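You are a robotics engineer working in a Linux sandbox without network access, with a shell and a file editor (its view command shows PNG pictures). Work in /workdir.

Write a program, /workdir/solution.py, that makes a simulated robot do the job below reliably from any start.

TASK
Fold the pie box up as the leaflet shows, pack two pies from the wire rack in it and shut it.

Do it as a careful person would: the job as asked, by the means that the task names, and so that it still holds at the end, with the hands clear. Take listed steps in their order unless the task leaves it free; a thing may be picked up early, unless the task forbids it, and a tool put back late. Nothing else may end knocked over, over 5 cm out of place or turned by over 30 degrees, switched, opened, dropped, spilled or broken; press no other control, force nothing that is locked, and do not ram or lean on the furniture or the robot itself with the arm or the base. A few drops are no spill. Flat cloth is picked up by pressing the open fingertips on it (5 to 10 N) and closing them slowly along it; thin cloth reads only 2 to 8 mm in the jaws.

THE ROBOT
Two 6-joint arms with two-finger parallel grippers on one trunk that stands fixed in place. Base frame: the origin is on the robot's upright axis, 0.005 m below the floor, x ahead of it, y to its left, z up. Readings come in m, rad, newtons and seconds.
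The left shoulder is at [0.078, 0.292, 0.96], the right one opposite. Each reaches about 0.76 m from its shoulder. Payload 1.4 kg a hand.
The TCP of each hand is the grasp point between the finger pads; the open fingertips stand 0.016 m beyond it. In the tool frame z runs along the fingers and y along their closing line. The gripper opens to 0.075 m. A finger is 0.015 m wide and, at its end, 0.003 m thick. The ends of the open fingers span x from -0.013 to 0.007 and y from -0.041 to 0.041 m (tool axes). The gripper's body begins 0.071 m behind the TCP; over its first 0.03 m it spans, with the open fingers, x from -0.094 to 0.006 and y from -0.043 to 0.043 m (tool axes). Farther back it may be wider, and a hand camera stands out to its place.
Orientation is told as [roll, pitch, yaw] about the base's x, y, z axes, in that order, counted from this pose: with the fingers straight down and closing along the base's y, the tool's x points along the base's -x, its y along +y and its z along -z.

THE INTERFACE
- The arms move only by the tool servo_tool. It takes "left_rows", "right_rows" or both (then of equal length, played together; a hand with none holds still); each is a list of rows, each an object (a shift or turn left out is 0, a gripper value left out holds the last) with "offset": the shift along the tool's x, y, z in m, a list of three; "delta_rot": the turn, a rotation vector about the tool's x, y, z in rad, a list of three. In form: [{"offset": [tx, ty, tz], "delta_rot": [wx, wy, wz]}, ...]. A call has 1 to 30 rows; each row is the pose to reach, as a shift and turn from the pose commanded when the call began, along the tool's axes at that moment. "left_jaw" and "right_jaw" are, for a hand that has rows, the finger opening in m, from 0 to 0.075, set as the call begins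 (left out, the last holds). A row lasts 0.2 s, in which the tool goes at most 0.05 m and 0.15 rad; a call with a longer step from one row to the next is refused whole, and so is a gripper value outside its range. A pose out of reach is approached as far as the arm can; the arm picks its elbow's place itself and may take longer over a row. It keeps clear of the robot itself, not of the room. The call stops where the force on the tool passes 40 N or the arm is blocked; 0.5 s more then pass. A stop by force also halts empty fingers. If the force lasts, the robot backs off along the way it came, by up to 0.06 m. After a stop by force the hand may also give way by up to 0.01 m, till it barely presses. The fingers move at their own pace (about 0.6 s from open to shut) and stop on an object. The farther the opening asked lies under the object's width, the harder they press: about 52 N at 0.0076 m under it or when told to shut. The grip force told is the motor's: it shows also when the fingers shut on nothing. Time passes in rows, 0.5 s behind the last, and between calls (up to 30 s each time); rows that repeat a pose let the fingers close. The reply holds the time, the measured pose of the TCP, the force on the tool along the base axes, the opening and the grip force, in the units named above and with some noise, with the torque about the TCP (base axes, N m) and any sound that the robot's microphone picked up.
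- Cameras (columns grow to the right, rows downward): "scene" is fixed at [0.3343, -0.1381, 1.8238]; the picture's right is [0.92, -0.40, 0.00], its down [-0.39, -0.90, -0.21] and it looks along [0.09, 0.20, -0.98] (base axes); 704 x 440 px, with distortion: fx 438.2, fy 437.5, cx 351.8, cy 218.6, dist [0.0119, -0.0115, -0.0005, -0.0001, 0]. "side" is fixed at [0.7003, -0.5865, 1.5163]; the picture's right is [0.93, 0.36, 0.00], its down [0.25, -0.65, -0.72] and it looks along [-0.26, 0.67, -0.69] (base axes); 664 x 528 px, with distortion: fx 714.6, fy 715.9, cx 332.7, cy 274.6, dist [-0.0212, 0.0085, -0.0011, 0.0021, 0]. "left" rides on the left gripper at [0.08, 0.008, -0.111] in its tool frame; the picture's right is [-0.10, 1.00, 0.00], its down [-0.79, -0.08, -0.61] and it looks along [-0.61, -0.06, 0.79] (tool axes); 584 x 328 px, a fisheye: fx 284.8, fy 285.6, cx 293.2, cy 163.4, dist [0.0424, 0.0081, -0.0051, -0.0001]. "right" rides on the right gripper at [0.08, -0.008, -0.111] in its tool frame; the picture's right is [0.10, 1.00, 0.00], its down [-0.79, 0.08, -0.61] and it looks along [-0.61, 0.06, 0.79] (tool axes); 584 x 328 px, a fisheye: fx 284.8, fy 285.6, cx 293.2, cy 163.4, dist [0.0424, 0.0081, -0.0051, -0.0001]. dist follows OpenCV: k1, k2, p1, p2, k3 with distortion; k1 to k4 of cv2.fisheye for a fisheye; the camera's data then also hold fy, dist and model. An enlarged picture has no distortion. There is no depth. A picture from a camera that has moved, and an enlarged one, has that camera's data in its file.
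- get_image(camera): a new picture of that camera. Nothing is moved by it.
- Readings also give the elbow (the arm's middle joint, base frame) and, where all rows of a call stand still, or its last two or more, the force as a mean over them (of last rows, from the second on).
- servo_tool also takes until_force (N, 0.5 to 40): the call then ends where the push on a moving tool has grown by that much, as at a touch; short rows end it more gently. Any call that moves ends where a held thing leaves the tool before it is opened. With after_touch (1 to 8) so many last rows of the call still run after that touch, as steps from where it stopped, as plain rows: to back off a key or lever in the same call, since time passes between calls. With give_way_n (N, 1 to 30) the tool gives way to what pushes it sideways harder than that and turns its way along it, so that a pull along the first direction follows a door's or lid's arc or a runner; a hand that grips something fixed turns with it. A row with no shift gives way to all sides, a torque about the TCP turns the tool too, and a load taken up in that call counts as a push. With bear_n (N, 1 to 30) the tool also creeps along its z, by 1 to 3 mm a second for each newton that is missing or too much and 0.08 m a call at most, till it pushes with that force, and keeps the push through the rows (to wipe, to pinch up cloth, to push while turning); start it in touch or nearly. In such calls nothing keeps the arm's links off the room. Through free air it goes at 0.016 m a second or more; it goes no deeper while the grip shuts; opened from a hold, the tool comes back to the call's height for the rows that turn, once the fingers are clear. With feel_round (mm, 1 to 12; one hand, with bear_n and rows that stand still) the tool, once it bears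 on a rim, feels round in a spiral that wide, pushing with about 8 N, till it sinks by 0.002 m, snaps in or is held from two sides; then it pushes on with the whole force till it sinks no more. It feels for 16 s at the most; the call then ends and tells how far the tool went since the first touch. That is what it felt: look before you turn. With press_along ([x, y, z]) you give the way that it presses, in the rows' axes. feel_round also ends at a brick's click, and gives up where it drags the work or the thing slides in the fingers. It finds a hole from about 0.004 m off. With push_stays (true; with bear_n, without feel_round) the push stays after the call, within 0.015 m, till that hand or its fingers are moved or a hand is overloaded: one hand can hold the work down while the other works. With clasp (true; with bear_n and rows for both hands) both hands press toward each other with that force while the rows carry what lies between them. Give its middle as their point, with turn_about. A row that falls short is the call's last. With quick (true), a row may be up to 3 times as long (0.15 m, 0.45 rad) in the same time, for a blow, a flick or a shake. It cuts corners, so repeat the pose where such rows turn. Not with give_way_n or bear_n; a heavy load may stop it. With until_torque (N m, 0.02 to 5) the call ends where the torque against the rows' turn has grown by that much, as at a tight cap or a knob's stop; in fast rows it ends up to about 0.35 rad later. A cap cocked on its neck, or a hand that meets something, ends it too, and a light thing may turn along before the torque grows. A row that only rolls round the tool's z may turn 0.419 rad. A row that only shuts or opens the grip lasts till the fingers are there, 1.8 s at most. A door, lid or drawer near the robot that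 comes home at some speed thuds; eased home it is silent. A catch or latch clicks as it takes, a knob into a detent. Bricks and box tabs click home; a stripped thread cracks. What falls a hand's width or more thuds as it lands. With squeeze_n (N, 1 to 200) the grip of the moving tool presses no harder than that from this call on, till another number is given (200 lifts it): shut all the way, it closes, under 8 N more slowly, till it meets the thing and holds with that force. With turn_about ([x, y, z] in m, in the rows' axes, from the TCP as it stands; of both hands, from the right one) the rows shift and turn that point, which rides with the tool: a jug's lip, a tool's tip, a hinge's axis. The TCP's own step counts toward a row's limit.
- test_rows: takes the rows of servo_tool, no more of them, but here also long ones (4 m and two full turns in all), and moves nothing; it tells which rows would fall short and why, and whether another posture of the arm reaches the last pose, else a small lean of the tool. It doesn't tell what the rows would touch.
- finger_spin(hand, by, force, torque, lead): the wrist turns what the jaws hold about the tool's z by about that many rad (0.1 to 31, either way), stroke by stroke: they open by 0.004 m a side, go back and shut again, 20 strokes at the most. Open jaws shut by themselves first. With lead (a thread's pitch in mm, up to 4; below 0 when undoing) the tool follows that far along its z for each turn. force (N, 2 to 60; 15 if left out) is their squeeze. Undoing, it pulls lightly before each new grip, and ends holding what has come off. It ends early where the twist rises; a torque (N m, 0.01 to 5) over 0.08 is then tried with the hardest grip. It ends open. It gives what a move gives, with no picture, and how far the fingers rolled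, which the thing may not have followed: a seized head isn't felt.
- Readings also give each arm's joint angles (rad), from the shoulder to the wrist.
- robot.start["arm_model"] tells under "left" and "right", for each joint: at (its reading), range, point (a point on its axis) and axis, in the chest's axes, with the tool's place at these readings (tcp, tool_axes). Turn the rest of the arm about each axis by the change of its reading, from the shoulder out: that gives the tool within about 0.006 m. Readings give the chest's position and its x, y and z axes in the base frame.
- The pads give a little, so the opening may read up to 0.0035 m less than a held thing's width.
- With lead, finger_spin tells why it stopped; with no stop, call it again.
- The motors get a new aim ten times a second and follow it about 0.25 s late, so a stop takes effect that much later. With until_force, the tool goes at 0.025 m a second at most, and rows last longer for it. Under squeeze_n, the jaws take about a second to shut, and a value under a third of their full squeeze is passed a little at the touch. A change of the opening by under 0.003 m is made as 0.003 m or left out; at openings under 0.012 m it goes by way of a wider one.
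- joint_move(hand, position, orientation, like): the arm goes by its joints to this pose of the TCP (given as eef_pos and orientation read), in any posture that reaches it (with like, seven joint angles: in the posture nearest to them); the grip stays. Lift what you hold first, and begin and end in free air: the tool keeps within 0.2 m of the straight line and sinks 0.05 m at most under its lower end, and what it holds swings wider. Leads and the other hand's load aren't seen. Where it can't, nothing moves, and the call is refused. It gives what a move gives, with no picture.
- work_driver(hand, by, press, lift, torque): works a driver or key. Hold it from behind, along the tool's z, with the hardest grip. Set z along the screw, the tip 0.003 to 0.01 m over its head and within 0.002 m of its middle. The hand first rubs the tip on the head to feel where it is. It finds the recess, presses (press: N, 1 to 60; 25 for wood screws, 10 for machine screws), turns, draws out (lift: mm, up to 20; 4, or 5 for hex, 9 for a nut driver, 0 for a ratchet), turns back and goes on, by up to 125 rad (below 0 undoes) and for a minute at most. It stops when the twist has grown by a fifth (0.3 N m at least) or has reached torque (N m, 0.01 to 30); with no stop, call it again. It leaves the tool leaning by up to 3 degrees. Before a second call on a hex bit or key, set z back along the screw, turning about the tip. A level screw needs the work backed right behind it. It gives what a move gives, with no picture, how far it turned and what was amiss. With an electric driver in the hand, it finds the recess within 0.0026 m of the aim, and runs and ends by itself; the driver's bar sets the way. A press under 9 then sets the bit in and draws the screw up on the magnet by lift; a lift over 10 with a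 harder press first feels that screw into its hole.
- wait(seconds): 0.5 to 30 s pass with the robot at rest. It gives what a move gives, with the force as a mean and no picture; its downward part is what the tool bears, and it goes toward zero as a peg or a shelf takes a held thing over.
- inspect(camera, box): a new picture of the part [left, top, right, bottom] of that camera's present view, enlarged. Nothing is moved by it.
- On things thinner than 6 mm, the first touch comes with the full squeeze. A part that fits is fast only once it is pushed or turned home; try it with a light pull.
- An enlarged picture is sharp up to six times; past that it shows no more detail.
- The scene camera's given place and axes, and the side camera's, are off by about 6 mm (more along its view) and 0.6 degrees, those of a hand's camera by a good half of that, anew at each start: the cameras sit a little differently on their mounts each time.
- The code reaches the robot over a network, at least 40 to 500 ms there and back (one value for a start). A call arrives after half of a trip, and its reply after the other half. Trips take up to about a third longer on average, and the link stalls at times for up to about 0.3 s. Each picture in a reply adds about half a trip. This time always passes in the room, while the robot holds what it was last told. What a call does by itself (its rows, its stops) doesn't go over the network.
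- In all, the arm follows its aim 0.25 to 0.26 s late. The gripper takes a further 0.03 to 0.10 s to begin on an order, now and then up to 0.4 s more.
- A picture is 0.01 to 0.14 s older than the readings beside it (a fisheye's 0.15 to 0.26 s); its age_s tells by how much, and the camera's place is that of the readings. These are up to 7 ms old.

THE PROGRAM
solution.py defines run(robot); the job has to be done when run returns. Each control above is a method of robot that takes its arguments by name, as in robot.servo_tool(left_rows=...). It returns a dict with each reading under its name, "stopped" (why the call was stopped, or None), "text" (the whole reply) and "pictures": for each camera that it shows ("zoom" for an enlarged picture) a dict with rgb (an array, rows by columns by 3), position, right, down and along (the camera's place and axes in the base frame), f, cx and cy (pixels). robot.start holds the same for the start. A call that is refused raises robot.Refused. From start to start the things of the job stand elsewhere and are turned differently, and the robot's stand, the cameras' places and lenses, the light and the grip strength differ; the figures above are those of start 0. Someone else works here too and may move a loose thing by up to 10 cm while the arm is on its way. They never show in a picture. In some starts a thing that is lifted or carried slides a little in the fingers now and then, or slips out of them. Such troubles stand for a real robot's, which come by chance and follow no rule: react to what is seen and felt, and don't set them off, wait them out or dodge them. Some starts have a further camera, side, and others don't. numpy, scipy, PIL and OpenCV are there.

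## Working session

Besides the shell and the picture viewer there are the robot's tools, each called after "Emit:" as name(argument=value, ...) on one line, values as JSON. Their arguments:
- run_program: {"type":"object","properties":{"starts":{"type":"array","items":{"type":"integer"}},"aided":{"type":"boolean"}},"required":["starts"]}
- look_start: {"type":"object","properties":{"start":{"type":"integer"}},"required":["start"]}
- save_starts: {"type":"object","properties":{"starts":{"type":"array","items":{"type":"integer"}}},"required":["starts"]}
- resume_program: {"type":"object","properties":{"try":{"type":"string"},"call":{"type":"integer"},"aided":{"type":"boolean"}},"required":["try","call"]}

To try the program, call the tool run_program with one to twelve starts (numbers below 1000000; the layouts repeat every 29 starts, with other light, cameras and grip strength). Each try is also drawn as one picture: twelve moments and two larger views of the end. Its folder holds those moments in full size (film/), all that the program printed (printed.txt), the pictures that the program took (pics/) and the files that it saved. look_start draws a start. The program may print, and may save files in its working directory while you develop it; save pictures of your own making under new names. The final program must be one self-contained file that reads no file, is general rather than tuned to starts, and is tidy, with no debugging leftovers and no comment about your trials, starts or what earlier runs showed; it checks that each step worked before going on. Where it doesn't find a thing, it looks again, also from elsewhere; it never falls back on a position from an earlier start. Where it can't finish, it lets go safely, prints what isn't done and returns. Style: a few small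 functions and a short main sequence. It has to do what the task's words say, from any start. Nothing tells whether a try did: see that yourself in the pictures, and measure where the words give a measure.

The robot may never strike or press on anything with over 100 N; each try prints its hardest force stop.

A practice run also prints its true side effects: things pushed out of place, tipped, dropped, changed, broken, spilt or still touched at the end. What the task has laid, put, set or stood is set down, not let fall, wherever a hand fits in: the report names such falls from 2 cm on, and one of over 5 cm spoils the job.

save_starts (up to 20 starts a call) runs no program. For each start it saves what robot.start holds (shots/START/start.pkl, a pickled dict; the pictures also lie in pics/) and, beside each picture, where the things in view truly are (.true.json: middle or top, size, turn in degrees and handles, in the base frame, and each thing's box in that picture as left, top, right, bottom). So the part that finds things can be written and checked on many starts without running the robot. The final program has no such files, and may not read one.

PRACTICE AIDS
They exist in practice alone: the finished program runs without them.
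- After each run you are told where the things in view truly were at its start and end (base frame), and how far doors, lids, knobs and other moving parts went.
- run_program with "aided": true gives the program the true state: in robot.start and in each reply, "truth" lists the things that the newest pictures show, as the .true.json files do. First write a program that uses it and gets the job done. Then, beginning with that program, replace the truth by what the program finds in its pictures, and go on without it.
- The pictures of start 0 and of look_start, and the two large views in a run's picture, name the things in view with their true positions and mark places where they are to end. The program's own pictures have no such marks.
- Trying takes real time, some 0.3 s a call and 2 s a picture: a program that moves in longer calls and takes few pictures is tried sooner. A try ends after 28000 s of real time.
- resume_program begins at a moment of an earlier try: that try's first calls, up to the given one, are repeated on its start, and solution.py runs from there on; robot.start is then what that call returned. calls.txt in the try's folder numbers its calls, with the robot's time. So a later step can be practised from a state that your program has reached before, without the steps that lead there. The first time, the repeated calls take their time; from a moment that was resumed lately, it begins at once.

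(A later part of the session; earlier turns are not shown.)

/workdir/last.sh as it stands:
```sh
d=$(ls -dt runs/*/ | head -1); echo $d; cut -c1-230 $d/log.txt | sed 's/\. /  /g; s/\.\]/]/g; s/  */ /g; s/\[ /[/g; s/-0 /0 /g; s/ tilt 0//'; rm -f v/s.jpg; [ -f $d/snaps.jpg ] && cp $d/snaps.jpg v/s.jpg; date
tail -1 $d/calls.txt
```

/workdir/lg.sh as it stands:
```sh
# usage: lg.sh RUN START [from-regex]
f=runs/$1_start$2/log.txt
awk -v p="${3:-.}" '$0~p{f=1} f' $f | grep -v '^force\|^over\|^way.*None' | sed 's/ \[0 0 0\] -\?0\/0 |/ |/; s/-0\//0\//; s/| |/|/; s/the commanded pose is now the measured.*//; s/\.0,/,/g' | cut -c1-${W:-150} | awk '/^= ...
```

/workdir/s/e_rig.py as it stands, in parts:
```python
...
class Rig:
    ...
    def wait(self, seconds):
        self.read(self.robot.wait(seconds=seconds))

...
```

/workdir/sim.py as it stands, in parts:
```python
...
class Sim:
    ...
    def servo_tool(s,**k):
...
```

Emit:
run_program(starts=[12,31,53], aided=true)

```text
start 12: the program ran to its end; ended at 1484 s after 722 calls; force stops 0; side effects: pie was let fall 5 cm into its place; picture: runs/066_start12/film.png
truly, at the start (base frame, m): pie box middle [0.376, 0.159, 0.727], turned 4.0 degrees; pie middle [0.391, -0.166, 0.755], turned -136.0 degrees; pie box inside top [0.376, 0.16, 0.729], turned 4.0 degrees; pie middle [0.458, -0.11, 0.754], turned -143.0 degrees; wire rack middle [0.425, -0.138, 0.734], turned 130.0 degrees; pie box left side middle [0.269, 0.152, 0.727], turned to 0.0 degrees (shut 90.0, open 0.0); pie box inner wall middle [0.386, 0.007, 0.727], turned to -0.0 degrees (shut 90.0, open 0.0); pie box left back ear middle [0.263, 0.246, 0.727], turned to 0.0 degrees (shut 90.0, open 0.0); pie box wall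 top middle [0.384, 0.035, 0.727], turned to -0.0 degrees (shut 90.0, open 0.0); pie box left front ear middle [0.275, 0.057, 0.727], turned to -0.0 degrees (shut 90.0, open 0.0); pie box back wall middle [0.37, 0.253, 0.727], turned to -0.0 degrees (shut 90.0, open 0.0); pie box front wall middle [0.382, 0.064, 0.727], turned to -0.0 degrees (shut 90.0, open 0.0); pie box left lid wing middle [0.268, 0.339, 0.727], turned to 0.0 degrees (shut 90.0, open 0.0); pie box right side middle [0.483, 0.165, 0.727], turned to -0.0 degrees (shut 90.0, open 0.0); pie box lid middle [0.364, 0.342, 0.727], turned to -0.0 degrees (shut 90.0, open 0.0); pie box right back ear middle [0.477, 0.259, 0.727], turned to 0.0 degrees (shut 90.0, open 0.0)
truly, at the end (base frame, m): pie box middle [0.485, 0.072, 0.727], turned 16.0 degrees; pie middle [0.388, -0.165, 0.755], turned -137.0 degrees; pie box inside top [0.485, 0.074, 0.729], turned 16.0 degrees; pie middle [0.458, -0.109, 0.754], turned -143.0 degrees; napkin middle [0.502, -0.395, 0.747], its own corners [[0.451, -0.422, 0.728], [0.522, -0.484, 0.732], [0.566, -0.444, 0.73], [0.491, -0.267, 0.728]], 28% lying open; pie box lid flap middle [0.42, 0.298, 0.823], turned to 56.2 degrees (shut 90.0, open 0.0); pie box left lid wing middle [0.364, 0.212, 0.794], turned to 88.4 degrees (shut 90.0, open 0.0); pie box lid middle [0.437, 0.239, 0.776], turned to 0.0 degrees (shut 90.0, open 0.0); wire rack middle [0.424, -0.138, 0.734], turned 130.0 degrees; pie box right lid wing middle [0.513, 0.255, 0.794], turned to 89.0 degrees (shut 90.0, open 0.0)
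truly, parts that move: pie box left side turns from 90 (shut) to 0 (open) degrees: 0 at the start, 0 to 149.4 on the way, 91.5 at the end; pie box inner wall turns from 90 (shut) to 0 (open) degrees: -0 at the start, -0 to 107.1 on the way, 88.1 at the end; pie box left back ear turns from 90 (shut) to 0 (open) degrees: 0 at the start, -39.1 to 159.4 on the way, 90.2 at the end; pie box wall top turns from 90 (shut) to 0 (open) degrees: -0 at the start, -0.1 to 98.4 on the way, 91.1 at the end; pie box left front ear turns from 90 (shut) to 0 (open) degrees: -0 at the start, -39.1 to 159.8 on the way, 89.6 at the end; pie box back wall turns from 90 (shut) to 0 (open) degrees: -0 at the start, -0.9 to 77.4 on the way, 24.8 at the end; pie box front wall turns from 90 (shut) to 0 (open) degrees: -0 at the start, -1 to 90.6 on the way, 89.5 at the end; pie box left lid wing turns from 90 (shut) to 0 (open) degrees: 0 at the start, 0 to 154 on the way, 88.4 at the end

start 31: the program ran to its end; ended at 1408 s after 621 calls; force stops 0; side effects: pie box front is still touched; pie box inner is still touched; picture: runs/066_start31/film.png
truly, at the start (base frame, m): pie box middle [0.491, 0.314, 0.735], turned 47.0 degrees; pie middle [0.712, 0.156, 0.762], turned -70.0 degrees; pie box inside top [0.489, 0.315, 0.737], turned 47.0 degrees; pie middle [0.746, 0.075, 0.763], turned -63.0 degrees; pie box left back ear middle [0.349, 0.301, 0.735], turned to 0.0 degrees (shut 90.0, open 0.0); pie box left lid wing middle [0.288, 0.372, 0.735], turned to 0.0 degrees (shut 90.0, open 0.0); pie box back wall middle [0.422, 0.379, 0.735], turned to -0.0 degrees (shut 90.0, open 0.0); pie box lid middle [0.356, 0.44, 0.735], turned to 0.0 degrees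 (shut 90.0, open 0.0); pie box left side middle [0.417, 0.236, 0.735], turned to 0.0 degrees (shut 90.0, open 0.0); pie box lid flap middle [0.295, 0.499, 0.735], turned to 0.0 degrees (shut 90.0, open 0.0); pie box right lid wing middle [0.42, 0.513, 0.735], turned to 0.0 degrees (shut 90.0, open 0.0); pie box right back ear middle [0.495, 0.457, 0.735], turned to 0.0 degrees (shut 90.0, open 0.0); pie box left front ear middle [0.487, 0.171, 0.735], turned to -0.0 degrees (shut 90.0, open 0.0); pie box right side middle [0.564, 0.392, 0.735], turned to -0.0 degrees (shut 90.0, open 0.0); pie box front wall middle [0.56, 0.249, 0.735], turned to -0.0 degrees (shut 90.0, open 0.0); pie box wall top middle [0.581, 0.23, 0.735], turned to -0.0 degrees (shut 90.0, open 0.0)
truly, at the end (base frame, m): pie box middle [0.281, -0.406, 0.93], turned -37.0 degrees; pie middle [0.712, 0.156, 0.762], turned -70.0 degrees; pie box inside top [0.283, -0.404, 0.931], turned -37.0 degrees; pie middle [0.746, 0.075, 0.763], turned -63.0 degrees; pie box wall top middle [0.267, -0.472, 0.98], turned to 71.2 degrees (shut 90.0, open 0.0); pie box inner wall middle [0.26, -0.462, 0.959], turned to 102.9 degrees (shut 90.0, open 0.0); pie box front wall middle [0.253, -0.468, 0.957], turned to 89.4 degrees (shut 90.0, open 0.0); pie box left front ear middle [0.219, -0.438, 0.983], turned to 89.6 degrees (shut 90.0, open 0.0); pie box right front ear middle [0.292, -0.493, 0.931], turned to 89.6 degrees (shut 90.0, open 0.0); pie box left side middle [0.235, -0.369, 0.992], turned to 88.9 degrees (shut 90.0, open 0.0); pie box right side middle [0.35, -0.454, 0.912], turned to 88.9 degrees (shut 90.0, open 0.0); pie box left back ear middle [0.292, -0.33, 0.974], turned to 91.7 degrees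 (shut 90.0, open 0.0); pie box right back ear middle [0.367, -0.386, 0.922], turned to 91.2 degrees (shut 90.0, open 0.0); pie box back wall middle [0.334, -0.327, 0.923], turned to -0.8 degrees (shut 90.0, open 0.0); pie box lid middle [0.384, -0.254, 0.915], turned to 0.1 degrees (shut 90.0, open 0.0); pie box left lid wing middle [0.319, -0.201, 0.962], turned to 0.1 degrees (shut 90.0, open 0.0)
truly, parts that move: pie box left back ear turns from 90 (shut) to 0 (open) degrees: 0 at the start, -22.3 to 159.1 on the way, 91.7 at the end; pie box left lid wing turns from 90 (shut) to 0 (open) degrees: 0 at the start, 0 to 0.1 on the way, 0.1 at the end; pie box back wall turns from 90 (shut) to 0 (open) degrees: -0 at the start, -1.2 to 0.6 on the way, -0.8 at the end; pie box lid turns from 90 (shut) to 0 (open) degrees: 0 at the start, -0.1 to 0.8 on the way, 0.1 at the end; pie box left side turns from 90 (shut) to 0 (open) degrees: 0 at the start, 0 to 144.4 on the way, 88.9 at the end; pie box lid flap turns from 90 (shut) to 0 (open) degrees: 0 at the start, 0 to 0 on the way, 0 at the end; pie box right lid wing turns from 90 (shut) to 0 (open) degrees: 0 at the start, 0 to 0.1 on the way, 0.1 at the end; pie box right back ear turns from 90 (shut) to 0 (open) degrees: 0 at the start, -22.3 to 159.7 on the way, 91.2 at the end

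start 53: the program ran to its end; ended at 1178 s after 594 calls; force stops 0; side effects: pie box front is still touched; pie box inner is still touched; picture: runs/066_start53/film.png
truly, at the start (base frame, m): pie box middle [0.451, 0.182, 0.739], turned 50.0 degrees; pie middle [0.612, -0.008, 0.765], turned -171.0 degrees; pie box inside top [0.45, 0.183, 0.741], turned 50.0 degrees; pie middle [0.7, -0.001, 0.765], turned -178.0 degrees; pie box back wall middle [0.378, 0.243, 0.739], turned to -0.0 degrees (shut 90.0, open 0.0); pie box lid middle [0.31, 0.3, 0.739], turned to -0.0 degrees (shut 90.0, open 0.0); pie box left back ear middle [0.31, 0.16, 0.739], turned to 0.0 degrees (shut 90.0, open 0.0); pie box right back ear middle [0.448, 0.324, 0.739], turned to 0.0 degrees (shut 90.0, open 0.0); pie box left lid wing middle [0.246, 0.229, 0.739], turned to 0.0 degrees (shut 90.0, open 0.0); pie box right lid wing middle [0.37, 0.376, 0.739], turned to 0.0 degrees (shut 90.0, open 0.0); pie box left side middle [0.382, 0.1, 0.739], turned to 0.0 degrees (shut 90.0, open 0.0); pie box right side middle [0.52, 0.263, 0.739], turned to -0.0 degrees (shut 90.0, open 0.0); pie box lid flap middle [0.245, 0.355, 0.739], turned to 0.0 degrees (shut 90.0, open 0.0); pie box front wall middle [0.523, 0.12, 0.739], turned to -0.0 degrees (shut 90.0, open 0.0); pie box left front ear middle [0.455, 0.038, 0.739], turned to -0.0 degrees (shut 90.0, open 0.0); pie box right front ear middle [0.592, 0.202, 0.739], turned to -0.0 degrees (shut 90.0, open 0.0)
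truly, at the end (base frame, m): pie box middle [0.3, -0.4, 0.938], turned -44.0 degrees; pie middle [0.614, -0.009, 0.765], turned -171.0 degrees; pie box inside top [0.302, -0.399, 0.939], turned -44.0 degrees; pie middle [0.701, -0.002, 0.765], turned -178.0 degrees; pie box inner wall middle [0.264, -0.452, 0.965], turned to 107.9 degrees (shut 90.0, open 0.0); pie box front wall middle [0.259, -0.456, 0.963], turned to 89.9 degrees (shut 90.0, open 0.0); pie box wall top middle [0.268, -0.459, 0.988], turned to 72.3 degrees (shut 90.0, open 0.0); pie box right front ear middle [0.297, -0.488, 0.946], turned to 89.6 degrees (shut 90.0, open 0.0); pie box left front ear middle [0.226, -0.419, 0.98], turned to 89.6 degrees (shut 90.0, open 0.0); pie box right side middle [0.362, -0.46, 0.934], turned to 88.4 degrees (shut 90.0, open 0.0); pie box left side middle [0.252, -0.353, 0.989], turned to 90.6 degrees (shut 90.0, open 0.0); pie box right back ear middle [0.388, -0.394, 0.943], turned to 91.4 degrees (shut 90.0, open 0.0); pie box left back ear middle [0.316, -0.324, 0.978], turned to 91.1 degrees (shut 90.0, open 0.0); pie box back wall middle [0.366, -0.332, 0.935], turned to -1.9 degrees (shut 90.0, open 0.0); pie box lid middle [0.426, -0.266, 0.93], turned to -0.8 degrees (shut 90.0, open 0.0); pie box right lid wing middle [0.494, -0.327, 0.898], turned to 0.1 degrees (shut 90.0, open 0.0)
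truly, parts that move: pie box back wall turns from 90 (shut) to 0 (open) degrees: -0 at the start, -2.1 to 0.8 on the way, -1.9 at the end; pie box lid turns from 90 (shut) to 0 (open) degrees: -0 at the start, -0.8 to 2.3 on the way, -0.8 at the end; pie box left back ear turns from 90 (shut) to 0 (open) degrees: 0 at the start, -46.4 to 159.2 on the way, 91.1 at the end; pie box right back ear turns from 90 (shut) to 0 (open) degrees: 0 at the start, -28 to 159.6 on the way, 91.4 at the end; pie box left lid wing turns from 90 (shut) to 0 (open) degrees: 0 at the start, 0 to 0.1 on the way, 0.1 at the end; pie box right lid wing turns from 90 (shut) to 0 (open) degrees: 0 at the start, 0 to 0.1 on the way, 0.1 at the end; pie box left side turns from 90 (shut) to 0 (open) degrees: 0 at the start, 0 to 151.2 on the way, 90.6 at the end; pie box right side turns from 90 (shut) to 0 (open) degrees: -0 at the start, -0 to 147.1 on the way, 88.4 at the end
```

```bash
cd /workdir && sh lg.sh 066 12; sh lg.sh 066 31 "== tip_box"; sh lg.sh 066 53 "== tip_box"
```

```text
no side; spot 0.60; calibrated 0.97 [-0.8  0.8  0. ]; rack 0.54; pie 1.00; pie 1.00; look 0.68 err(0 0 0) c150 |; ck c151 t270; 
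== crease ('left side',) plan 0.10 [l, 0.1, 22.5, 0, -1] check 0.57 0.57 2; lifted c160 |LS33 |e[1 7 1] w67 P[1 -3 -21]; look 0.67 err(0 0 0) c168 [0 1 0] 0/0 |LS12; 
== crease ('left side',) plan 0.99 [l, 0.99, 38, 0, -1] check 0.58 0.58 1; bent c178 |LS52 |e[1 1 0] w46 P[0 -1 -8]; NOTE c179 ['stopped in row 6 (left hand): the held thing left the tool; ; look 0.65 err(0 0 0) c189 [0 3 0] 0/0 |LS26; 
== crease ('left side',) plan 0.98 [l, 0.98, 38, 0, -1] check 0.54 0.54 2; bent c199 [6 10 0] -1/0 |LS118 |e[5 19 -4] w4 P[0 -3 -9]; look 0.56 err(0 0 0) c207 [5 8 0] 0/0 |LS66; 
== crease ('left side',) plan 0.16 [l, 0.16, 33, 0, -1] check 0.53 0.53 2; bent c223 [1 -1 0] 0/0 |e[2 -11 -1] w26 P[0 0 -22]; look 0.56 err(0 0 0) c234 [1 -1 0] 0/0 |LS83 LF1 LB1; 
== crease ('left side',) plan 0.28 [l, 0.28, 33, 0, -1] check 0.55 0.55 1; bent c250 [1 -1 0] 0/0 |LF-39 LB-39 |e[0 -16 -1] w25 P[0 1 -22]; look 0.59 err(0 0 0) c261 [0 1 0] 0/0 |LS89 LF-18 LB-18; 
== crease ('right side',) plan 0.06 [l, 0.06, 22.5, 0, 1] check 0.52 0.52 1; lifted c270 |RS10 |e[0 -9 -5] w43 P[-1 3 -20]; look 0.59 err(0 0 0) c278 [0 1 0] 0/0 |; 
== crease ('right side',) plan 0.21 [l, 0.21, 48, 0, 1] check 0.54 0.54 1; bent c288 [0 2 0] 0/0 |RS62 |e[0 2 1] w46 P[0 1 -8]; look 0.56 err(0 0 0) c296 [1 -1 0] -1/0 |RS30; 
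== crease ('right side',) plan 0.21 [l, 0.21, 48, 0, 1] check 0.51 0.51 0; bent c306 [1 5 0] -1/0 |RS134 |e[1 -2 -3] w3 P[-1 0 -8]; look 0.48 err(0 1 0) c314 [1 4 0] -1/0 |RS75; 
== crease ('right side',) plan 0.10 [l, 0.1, 33, 0, 1] check 0.49 0.48 2; bent c330 [1 -3 0] 0/0 |RB-23 RF-23 |e[-2 7 0] w27 P[1 -3 -19]; look 0.46 err(0 1 0) c341 [1 -4 0] 0/0 |RS86 RB-8 RF-8; 
== fold_in ('left front ear',) plan 1.26 [l, 0.34, 160, 46, -3, -100, -1, 0, r, 0.48, 160, 35, 0, 35, 15] check 0.58 0.58 1; ready c349 |e[0 2 2] w34 P[0 0 -1]; turned c353 |LF160 |e[1 -1 1] w2 P[0 0 -1]; look 0.47 err(0 0 0) c363 [0 -1 0] 0/0 |LF92; 
== fold_in ('right front ear',) plan 1.84 [r, 1.77, 105, 46, 3, 55, -1, 0, l, 0.04, -200, 0, 0, 0, 0] check 0.51 0.51 0; ready c371 |e[1 1 2] w34 P[0 0 0]; turned c375 |RF104 |e[0 -2 2] w2 P[0 1 -1]; look 0.51 err(0 0 0) c385 |RF58; 
== fold_in ('right front ear',) plan 1.45 [l, 0.66, 160, 46, 3, 85, -1, 25, r, 0.42, 160, 0, -45, 35, 15] check 0.45 0.45 2; ready c393 [-1 0 0] 0/0 |e[0 2 2] w54 P[0 0 0]; turned c397 [0 0 4] 0/2 |RF160 |e[-1 0 2] w2 P[0 0 0]; look 0.51 err(0 0 0 RF92>96) c407 [-1 0 0] 0/0 |RS82 RF92; 
== fold_in ('left back ear',) plan 0.69 [l, 0.39, 160, 46, 3, 90, 1, 0, r, 0.12, 160, 0, -45, 18, 0] check 0.53 0.53 1; ready c416 [0 -1 0] 0/0 |e[0 1 1] w34 P[0 0 -1]; turned c420 |LB159 |e[-1 1 1] w2 P[0 0 0]; look 0.49 err(0 1 0) c430 |LB92; 
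== fold_in ('right back ear',) plan 0.72 [l, 0.42, 160, 46, -3, -85, 1, 0, r, 0.17, 160, -35, -90, 18, 0] check 0.43 0.43 1; ready c438 [0 -1 0] 0/0 |e[0 2 1] w34 P[0 0 0]; turned c442 [0 -1 2] 0/0 |RB158 |e[-2 -2 -1] w2 P[1 1 0]; look 0.51 err(1 0 0) c452 [0 -1 0] 0/0 |RB91; 
== tip_box ('front wall', 55) plan 0.01 [l, 0.01, left side, 20, -40, -1] check 0.48 0.48 0; led c460 [1 -1 0] 0/0 |LS92 FW21 |e[1 -1 0] w2 P[0 0 -1]; look 0.49 err(0 0 0) c468 [1 -1 0] 0/0 |LS90; 
== square_side ('right side',) plan 0.00 [l, 0, right side, 20, 0, 1] check 0.49 0.49 0; led c475 [0 1 1] 0/0 |RS92 |e[0 3 2] w2 P[0 0 -1]; look 0.48 err(0 0 0) c483 [0 2 0] 0/0 |RS86; 
== roll_front () plan 1.61 [r, 0.12, 10, -1, l, 1.29, -45, 0, 45, -35, 15] check 0.49 0.49 0; pinch c523 [1 2 0] 0/0 |WT73 IW107 |e[-1 2 2] w9 P[1 0 0]; NOTE c525 ['heard: click, click']; stroked c525 [1 2 0] 0/0 |WT82 IW99 |e[3 1 -16] w10 P[1 -1 -14]; look 0.44 err(0 0 0 RF90>83) c534 [1 1 0] 0/0 |; 
== press_tabs () plan 0.01 [l, 0.01, -90, 0, -1] check 0.46 0.46 1; tab c542 |WT90 IW89 |e[0 0 -1] w0 P[0 0 -21]; tab c547 |e[1 0 -2] w0 P[0 0 -21]; look 0.45 err(0 0 0) c554 |; 
== tip_box ('back wall', 84) plan 1.69 [l, 1.69, right side, -20, -15, 1] check 0.43 0.43 1; led c563 [0 0 1] 0/0 |RS92 BW30 |e[0 1 10] w2 P[-1 1 -3]; look 0.52 err(-1 0 0) c571 |; 
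== fold_in ('left wing',) way 1.1 [485  70 -73]; plan 0.00 [l, 0, left side, 0, -15, -1] check 0.50 0.50 0; led c578 [80 91 1] 16/0 |LS92 |e[-1 0 0] w2 P[0 0 0]; look 0.53 err(-2 1 0) c586 [1 0 0] 0/0 |; ck c587 t1200; plan 1.25 [l, 1.12, 156, 34, -8, -70, -1, 45, r, 0.09, 30, 0, 90, -18, 0] check 0.48 0.48 3; ready c596 [2 -1 0] 0/0 |e[0 1 -1] w70 P[-3 -2 5]; turned c600 [2 -1 0] -1/0 |LW154 FL-18 |e[-1 0 -1] w2 P[1 0 0]; look 0.53 err(-2 1 0 FL-6>-1) c610 [2 -1 0] -1/0 |LW88 FL-6; 
== fold_in ('right wing',) plan 1.59 [l, 1.49, 105, 34, 8, 90, 1, 0, r, 0.09, 30, 0, 90, -18, 0] check 0.50 0.49 3; ready c619 [2 -1 0] 0/0 |e[0 1 -3] w34 P[0 0 0]; turned c623 [1 -1 0] 0/0 |RW103 |e[0 -1 -1] w2 P[0 0 0]; look 0.50 err(-2 2 0 LID-1>-5) c633 [2 -1 0] 0/0 |RW57; 
== fold_in ('right wing',) plan 1.24 [l, 1.13, 135, 34, 8, 70, 1, 25, r, 0.09, 30, 0, 90, -18, 0] check 0.47 0.47 2; ready c642 [2 -2 0] 0/0 |e[-1 2 1] w54 P[0 0 0]; turned c646 [2 -1 0] -1/0 |RW134 |e[0 1 0] w2 P[0 0 0]; look 0.50 err(-2 1 0) c656 [2 -1 0] -1/0 |RW77; 
== fold_in ('right wing',) plan 2.33 [l, 2.2, 156, 34, 8, 60, 1, 0, r, 0.12, 0, 0, -45, 18, 15] check 0.41 0.41 1; ready c664 [2 -1 0] 0/0 |e[0 2 2] w34 P[0 0 0]; turned c668 [1 -1 0] 0/0 |BW28 LID3 RW155 |e[-1 -4 -4] w2 P[1 2 -1]; look 0.50 err(-2 1 0 LID-0>-5) c678 [2 -1 0] 0/0 |BW25 LID-0 RW89; 
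== fold_flap () plan 0.78 [l, 0.31, 104, 20, 0, 0, 1, 0, r, 0.28, 0, -35, 90, -18, 30] check 0.44 0.42 3; ready c686 [2 -1 0] 0/0 |e[0 1 -1] w34 P[0 0 0]; turned c690 [2 -1 0] 0/0 |LID2 FL101 |e[1 1 1] w2 P[-1 0 -1]; look 0.50 err(-2 1 0) c700 [2 -1 0] 0/0 |LID0 FL56; rack 0.59; pie 1.00; pie 1.00; 
== pack_pie () plan 0.73 [l, 0.73, 90, 30, 1] check 0.40 0.40 2; hover 0.76 [ 1.   0.   3.7 -8.6]; pie 4.2 c716 [2 -1 0] 0/0 |e[-3 1 -1] w42 P[1 0 0]; NOTE c718 ['stopped in row 1 (left hand): the held thing left the tool; ; TROUBLE stopped in row 1 (left hand): the held thing left the tool; ; EXC KeyError('side') [('run', 1695), ('main', 1701), ('job', 1607), ('pack_pies', 1596), ('attempt', 1549), ('rep', 1656), ('snap', 1662), ('view', 49; END [('201 -160 28', 1), ('167 -77 27', 1)] LS92 RS92 LF90 LB90 RB89 FW90 WT91 IW88 BW25 LID0 LW88 RF90 FL56 RW89; 

== tip_box ('front wall', 55) plan 0.02 [l, 0.02, left side, 20, -40, -1] check 0.54 0.53 1; led c563 [2 -2 1] 0/1 |LS92 FW20 |e[0 -2 -1] w2 P[0 0 0]; look 0.64 err(0 0 0) c571 [2 -2 0] 0/0 |LS87; 
== roll_front () plan 1.73 [r, 0.3, 30, -1, l, 0.31, -20, 0, 45, -18, 0] check 0.47 0.47 0; TROUBLE the front wall does not close c618 |FW90 WT90 IW70 |e[-1 1 -1] w0 P[0 0 -19] |e[-5 2 6] w18 P[0 1 -2]; EXC KeyError('side') [('run', 1695), ('main', 1701), ('job', 1607), ('close_front', 1580), ('attempt', 1549), ('rep', 1656), ('snap', 1662), ('view', ; END [('215 257 27', 1), ('302 250 28', 1)] LS89 RS89 LF90 LB92 RB91 FW90 WT90 BW0 LID-0 FL0 LW0 RW0 RF90 IW70; 

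== tip_box ('front wall', 55) plan 0.01 [l, 0.01, left side, 20, -30, -1] check 0.51 0.51 1; led c540 [2 1 0] -1/0 |LS92 FW22 |e[0 0 -1] w2 P[0 0 1]; look 0.56 err(-1 -1 0 WT1>6) c548 [2 1 0] -1/0 |; 
== roll_front () plan 1.87 [r, 0.13, 20, -1, l, 1.53, -45, 0, 45, -35, 0] check 0.48 0.48 1; TROUBLE the front wall does not close c592 [2 1 1] 0/1 |WT82 IW84 |e[-3 -1 0] w0 P[2 1 -21] |e[-4 0 0] w18 P[1 0 0]; EXC KeyError('side') [('run', 1695), ('main', 1701), ('job', 1607), ('close_front', 1580), ('attempt', 1549), ('rep', 1656), ('snap', 1662), ('view', ; END [('220 217 25', 0), ('222 305 25', 0)] LS91 RS89 LF90 RF90 LB91 RB92 FW89 BW1 LID-0 FL0 LW0 RW0 WT82 IW84; 
```

```bash
cd /workdir && grep -E "^ ?(61[4-9])" runs/066_start31/calls.txt | cut -c1-170; grep -E "^ ?(52[0-5])" runs/066_start12/calls.txt | cut -c1-170; for s in 12 31 53; do grep "^force" runs/066_start$s/log.txt | sed 's/force c[0-9]* //' | tr '\n' ';' | sed 's/\[[-0-9 ]*\] -\?[0-9]*\/0 //g'; echo; done; cat s/b_arm.py | sed -n '/def strain/,$p'
```

```text
614 1392.1 s servo_tool
615 1393.6 s servo_tool
616 1395.1 s servo_tool
617 1396.5 s servo_tool
618 1398.2 s servo_tool
619 1400.4 s servo_tool
520 1037.6 s servo_tool
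521 1038.9 s servo_tool
522 1039.7 s servo_tool
523 1040.8 s servo_tool
524 1041.6 s servo_tool
525 1044.7 s servo_tool
| |e[2 -2 0] w0 P[0 0 0];| |e[1 3 1] w0 P[0 0 0];|FW35 WT3 IW2 |e[1 1 -3] w15 P[-1 0 0];|FW46 WT5 IW4 |e[3 0 -5] w30 P[0 -1 2];|FW64 |e[3 0 -1] w44 P[-2 0 1];|FW79 |e[1 -1 2] w44 P[-3 0 0];|FW90 |e[-2 1 5] w44 P[-1 0 -1];|WT10 IW8 |e[4 3 1] w44 P[-3 0 -1];|WT21 IW12 |e[2 3 4] w44 P[-4 0 -3];|WT42 |e[-4 3 6] w44 P[-3 0 -5];|WT57 |e[-6 4 5] w48 P[-1 0 -7];|FW87 WT74 |e[-3 3 4] w48 P[1 0 -7];|RS89 FW84 WT90 |e[1 3 -1] w48 P[2 -1 -6];|WT93 IW9 RF89 |e[6 2 -4] w54 P[1 -2 -4];|FW89 WT91 IW7 RF93 |e[4 -4 -4] w60 P[0 -2 -3];| |e[4 -5 -3] w66 P[-1 0 -3];|RF94 |e[1 -3 0] w66 P[0 0 -3];|WT94 IW10 |e[0 -1 1] w66 P[0 1 -3];|WT97 IW12 |e[-3 0 4] w66 P[1 1 -3];|IW18 |e[-4 2 5] w62 P[1 1 -4];|IW34 |e[-3 4 0] w57 P[1 1 -4];|IW50 RF91 |e[0 3 -6] w51 P[3 -1 0];|LF90 IW53 |e[1 2 -2] w45 P[3 -1 1];
| |e[5 0 -1] w0 P[-1 1 -1];| |e[3 2 1] w0 P[-1 1 -1];|FW35 WT3 IW3 |e[-1 1 0] w15 P[0 -1 1];|FW45 WT6 IW5 |e[4 0 -5] w30 P[0 -2 2];|FW62 |e[4 -1 -2] w44 P[-1 -1 2];|FW78 |e[0 0 3] w44 P[-2 0 1];|FW87 |e[1 0 2] w44 P[-1 0 0];|FW90 WT9 IW7 |e[2 3 3] w44 P[-3 1 -2];|LF95 WT13 RF94 |e[7 3 0] w44 P[-6 1 -3];|LF102 WT34 RF100 IW11 |e[-1 3 5] w44 P[-6 2 -5];|WT51 |e[-4 4 7] w48 P[-4 1 -6];|WT68 RF98 |e[-4 4 5] w48 P[-1 0 -7];|LF96 WT70 |e[-3 4 5] w48 P[0 0 -7];|WT73 |e[2 3 0] w54 P[1 -2 -7];|WT76 |e[7 1 -1] w60 P[-2 -1 -7];|RS88 LF98 WT82 |e[0 -3 -2] w66 P[-3 0 -8];|IW17 |e[-3 -3 -1] w66 P[-1 0 -7];|LS90 RS90 LF92 WT98 RF92 IW23 |e[-5 -11 -13] w67 P[2 -1 1];|LF89 FW87 WT93 RF89 |e[3 4 5] w66 P[0 2 -5];|WT97 IW25 |e[-6 4 0] w62 P[2 0 -3];|IW31 |e[-3 2 4] w57 P[3 0 -3];|IW46 |e[1 2 3] w51 P[3 0 -4];|IW52 |e[1 1 2] w45 P[2 0 -4];
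| |e[3 2 0] w0 P[0 0 0];| |e[1 -1 0] w0 P[-1 1 -1];|FW36 WT3 IW2 |e[1 -2 -5] w15 P[0 0 1];|FW47 WT5 IW4 |e[5 -2 -5] w30 P[-1 0 1];|FW66 |e[2 -1 -1] w44 P[-1 0 1];|FW82 |e[0 3 5] w44 P[-2 0 0];|FW90 |e[-1 3 5] w44 P[-1 0 -1];|WT14 IW12 |e[0 6 3] w44 P[-4 -1 -2];|WT29 |e[-5 5 7] w44 P[-2 -2 -4];|WT46 |e[-5 1 5] w44 P[0 -1 -6];|WT58 |e[-4 1 6] w49 P[0 -1 -7];|RS90 RF90 FW82 WT93 |e[2 -1 -2] w49 P[1 -1 -6];| |e[2 0 -1] w48 P[1 -1 -7];| |e[6 0 -3] w54 P[-1 0 -7];|RF94 FW90 WT97 IW10 |e[6 0 -7] w60 P[1 -3 0];|WT90 IW6 |e[1 -6 -2] w66 P[-1 1 -3];| |e[0 1 1] w66 P[0 1 -3];|WT95 |e[-1 1 3] w66 P[0 2 -3];|WT98 IW11 |e[-1 2 3] w66 P[0 2 -4];|IW22 |e[-1 2 2] w62 P[0 2 -5];|IW30 |e[-2 3 3] w57 P[1 1 -5];|RF91 IW40 |e[-4 4 -2] w51 P[2 0 -3];|IW46 |e[-2 3 -2] w45 P[2 -1 -2];
    def strain(self, joints, force, point):
        """How far the motors must be led for this point of the tool to push with this force."""
        tool, points, axes = self.chain(joints)
        levers = place(tool, point)[..., None, :] - points
        return (axes * np.cross(levers, force)).sum(-1) / 1000 / STIFFNESS

    def burden(self, point, most):
        """How far the joints are bent now, but no farther than by that force on this point of the tool."""
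        bend = self.load + self.goal - self.joints
        force = np.linalg.lstsq(self.strain(self.joints, np.eye(3)[:, None], point).T, bend, rcond=None)[0]
        return bend * most / max(norm(force), most)

    def true(self, joints, slack=0.0, error=None):
        error = self.error if error is None else error
        return self.chain(joints + error[6:12] + error[12:18] * self.weight(joints) - PLAY * slack, error)[0]

    def now(self):
        return self.true(self.joints, self.slack)

    def camera(self, joints, slack, error):
        return self.true(joints, slack, error) @ self.lens @ nudge(error[-6:])

    def inverse(self, tool):
        """Joint angles that the motors would tell for these tool poses."""
        side, upper, fore, drop = self.lengths
        wrist = place(tool, self.wrist) - self.foot
        yaw = np.arctan2(wrist[..., 1], wrist[..., 0])
        rot = rz(-np.degrees(yaw)) @ tool[..., :3, :3] @ DOWN
        pitch = np.arctan2(rot[..., 0, 2], rot[..., 2, 2])
        roll = -np.arcsin(np.clip(rot[..., 1, 2], -1, 1))
        spin = np.arctan2(rot[..., 1, 0], rot[..., 1, 1])
        out = norm(wrist[..., :2], axis=-1) - side + drop * np.sin(pitch)
        up = wrist[..., 2] + drop * np.cos(pitch)
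        stretch = (out ** 2 + up ** 2 - upper ** 2 - fore ** 2) / (2 * upper * fore)
        bend = np.arccos(np.clip(stretch, -1, 1)) - np.maximum(stretch - 1, 0)
        lean = np.arctan2(out, up) - np.arctan2(fore * np.sin(bend), upper + fore * np.cos(bend))
        elbow = bend + self.crook
        return np.stack([self.signs[0] * yaw, lean, elbow, pitch + np.pi - lean - elbow,
                         np.pi / 2 + self.signs[1] * roll, self.signs[2] * spin], -1)

    def solve(self, tool):
        """Joint readings at which the tool truly has these poses."""
        ideal = self.inverse(tool)
        joints = ideal - self.error[6:12]
        for _ in range(3):
            joints[..., 2] = np.maximum(joints[..., 2], self.crook + 0.15)
            zeroed = self.chain(joints + self.error[6:12])[0]
            joints = self.inverse(tool @ inv(self.true(joints)) @ zeroed) - self.error[6:12]
        return joints

    def leeway(self, joints):
        """Least distance of the joints from their ends and from a straight elbow, rad."""
        ends = np.minimum(joints - self.limits[0], self.limits[1] - joints).min(-1)
        return np.minimum(ends, (joints[..., 2] - self.crook - 0.2) / 2)

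    def balls(self, joints, width):
        """Centres and radii of balls that fill the hand and the arm."""
        tool, points, _ = self.chain(joints + self.error[6:12], self.error)
        spread = np.multiply.outer(width, np.outer(HAND_BALLS[:, 4], [0, 1, 0]))
        limbs = [points[..., i, :] * (1 - part) + points[..., i + 1, :] * part
                 for i, part in [(1, 0.5), (2, 0), (2, 0.3), (2, 0.55), (2, 0.8), (3, 0), (4, 0)]]
        centres = np.concatenate([place(tool, HAND_BALLS[:, :3] + spread), np.stack(limbs, -2)], -2)
        return centres, np.r_[HAND_BALLS[:, 3], [42] * 6, 58]

    def orders(self, track, load, count):
        """What to tell the motors in so many rows: each joint is led by as much as friction and load hold it back."""
        part = np.linspace(0, 1, count + 1)[1:]
        track = np.stack([np.interp(part * len(track), range(len(track) + 1), one)
                          for one in np.vstack([self.goal, track]).T], -1)
        lead = np.clip(self.order - self.load - self.goal, LAG_DOWN, LAG_UP)
        last, leads = self.goal if self.load.any() else self.joints, []
        for joints in track:
            moved = np.abs(joints - last) > 0.0015
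            lead = np.where(moved, np.where(joints > last, LAG_UP, LAG_DOWN), lead)
            last = np.where(moved, joints, last)
            leads.append(lead)
        return np.clip(track + leads + self.load + part[:, None] * (load - self.load), *(self.limits + [[0.005], [-0.005]]))

    def fits_rows(self, orders):
        tools = self.chain(np.vstack([self.order, orders]))[0]
        steps = inv(tools[:-1]) @ tools[1:]
        return norm(steps[:, :3, 3], axis=1).max() < 48 and norm(rotvec(steps[:, :3, :3]), axis=1).max() < 0.147
```

```bash
cd /workdir && cat > solution.py <<'E'
def run(robot):
    L=[]
    def p(l,r):
        T={t['name'][8:]:t.get('now') for t in r.get('truth',[])}
        L.append('%s w%.1f %s'%(l,r['right_grip_width']*1000,[T.get(k) for k in('front wall','wall top','inner wall')]));open('log.txt','w').write('\n'.join(L)+'\n')
    p('start',robot.start)
    for i in range(3): p('wait',robot.wait(seconds=1))
    for i in range(2):
        p('open',robot.servo_tool(right_rows=[{}],right_jaw=0.026))
        p('shut',robot.servo_tool(right_rows=[{}]*6,right_jaw=0))
    for a in (0.1,-0.1,-0.1,0.1):
        p('roll %.1f'%a,robot.servo_tool(right_rows=[{'delta_rot':[a*k,0,0]} for k in(.5,1,1)],turn_about=[0,0,0.014]))
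E
```

```text
(no output)
```

Emit:
resume_program(try="066_start31", call=618, aided=true)

```text
start 31: the program ran to its end; ended at 1416 s after 11 calls; force stops 0; side effects: pie box is still touched; pie box front is still touched; pie box inner is still touched; picture: runs/067_start31/film.png
truly, at the start (base frame, m): pie box middle [0.491, 0.314, 0.735], turned 47.0 degrees; pie middle [0.712, 0.156, 0.762], turned -70.0 degrees; pie box inside top [0.489, 0.315, 0.737], turned 47.0 degrees; pie middle [0.746, 0.075, 0.763], turned -63.0 degrees; pie box left back ear middle [0.349, 0.301, 0.735], turned to 0.0 degrees (shut 90.0, open 0.0); pie box left lid wing middle [0.288, 0.372, 0.735], turned to 0.0 degrees (shut 90.0, open 0.0); pie box back wall middle [0.422, 0.379, 0.735], turned to -0.0 degrees (shut 90.0, open 0.0); pie box lid middle [0.356, 0.44, 0.735], turned to 0.0 degrees (shut 90.0, open 0.0); pie box left side middle [0.417, 0.236, 0.735], turned to 0.0 degrees (shut 90.0, open 0.0); pie box lid flap middle [0.295, 0.499, 0.735], turned to 0.0 degrees (shut 90.0, open 0.0); pie box right lid wing middle [0.42, 0.513, 0.735], turned to 0.0 degrees (shut 90.0, open 0.0); pie box right back ear middle [0.495, 0.457, 0.735], turned to 0.0 degrees (shut 90.0, open 0.0); pie box left front ear middle [0.487, 0.171, 0.735], turned to -0.0 degrees (shut 90.0, open 0.0); pie box right side middle [0.564, 0.392, 0.735], turned to -0.0 degrees (shut 90.0, open 0.0); pie box front wall middle [0.56, 0.249, 0.735], turned to -0.0 degrees (shut 90.0, open 0.0); pie box wall top middle [0.581, 0.23, 0.735], turned to -0.0 degrees (shut 90.0, open 0.0)
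truly, at the end (base frame, m): pie box middle [0.385, 0.228, 0.735], turned 27.0 degrees; pie middle [0.712, 0.156, 0.762], turned -70.0 degrees; pie box inside top [0.385, 0.229, 0.737], turned 27.0 degrees; pie middle [0.746, 0.075, 0.763], turned -63.0 degrees; pie box wall top middle [0.416, 0.17, 0.787], turned to 73.1 degrees (shut 90.0, open 0.0); pie box inner wall middle [0.414, 0.172, 0.763], turned to 107.1 degrees (shut 90.0, open 0.0); pie box front wall middle [0.417, 0.167, 0.761], turned to 89.9 degrees (shut 90.0, open 0.0); pie box left front ear middle [0.369, 0.145, 0.762], turned to 89.6 degrees (shut 90.0, open 0.0); pie box right front ear middle [0.463, 0.194, 0.762], turned to 89.6 degrees (shut 90.0, open 0.0); pie box left back ear middle [0.308, 0.261, 0.762], turned to 91.9 degrees (shut 90.0, open 0.0); pie box right back ear middle [0.403, 0.31, 0.762], turned to 91.2 degrees (shut 90.0, open 0.0); pie box back wall middle [0.342, 0.312, 0.735], turned to 0.0 degrees (shut 90.0, open 0.0); pie box left side middle [0.312, 0.19, 0.761], turned to 88.5 degrees (shut 90.0, open 0.0); pie box right side middle [0.458, 0.266, 0.761], turned to 88.5 degrees (shut 90.0, open 0.0); pie box lid middle [0.3, 0.391, 0.735], turned to -0.1 degrees (shut 90.0, open 0.0); pie box left lid wing middle [0.214, 0.35, 0.735], turned to 0.1 degrees (shut 90.0, open 0.0)
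truly, parts that move: pie box left back ear turns from 90 (shut) to 0 (open) degrees: 0 at the start, -22.3 to 159.1 on the way, 91.9 at the end; pie box left lid wing turns from 90 (shut) to 0 (open) degrees: 0 at the start, 0 to 0.1 on the way, 0.1 at the end; pie box back wall turns from 90 (shut) to 0 (open) degrees: -0 at the start, -1.2 to 0.6 on the way, 0 at the end; pie box lid turns from 90 (shut) to 0 (open) degrees: 0 at the start, -0.1 to 0.2 on the way, -0.1 at the end; pie box left side turns from 90 (shut) to 0 (open) degrees: 0 at the start, 0 to 144.4 on the way, 88.5 at the end; pie box lid flap turns from 90 (shut) to 0 (open) degrees: 0 at the start, 0 to 0 on the way, 0 at the end; pie box right lid wing turns from 90 (shut) to 0 (open) degrees: 0 at the start, 0 to 0.1 on the way, 0.1 at the end; pie box right back ear turns from 90 (shut) to 0 (open) degrees: 0 at the start, -22.3 to 159.7 on the way, 91.2 at the end
```

```bash
cd /workdir && cat runs/067*/log.txt
```

```text
start w18.1 [90.4, 90.0, 70.2]
wait w17.8 [90.4, 88.9, 71.9]
wait w17.6 [90.3, 87.8, 73.4]
wait w17.4 [90.3, 86.7, 75.0]
open w26.5 [88.2, 86.0, 67.9]
shut w16.0 [90.4, 80.8, 83.9]
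open w26.1 [88.1, 80.8, 75.4]
shut w14.3 [90.5, 75.4, 92.6]
roll 0.1 w9.1 [90.5, 74.8, 105.5]
roll -0.1 w8.6 [89.9, 73.4, 106.8]
roll -0.1 w9.2 [89.8, 72.9, 107.3]
roll 0.1 w8.6 [89.9, 73.1, 107.1]
```

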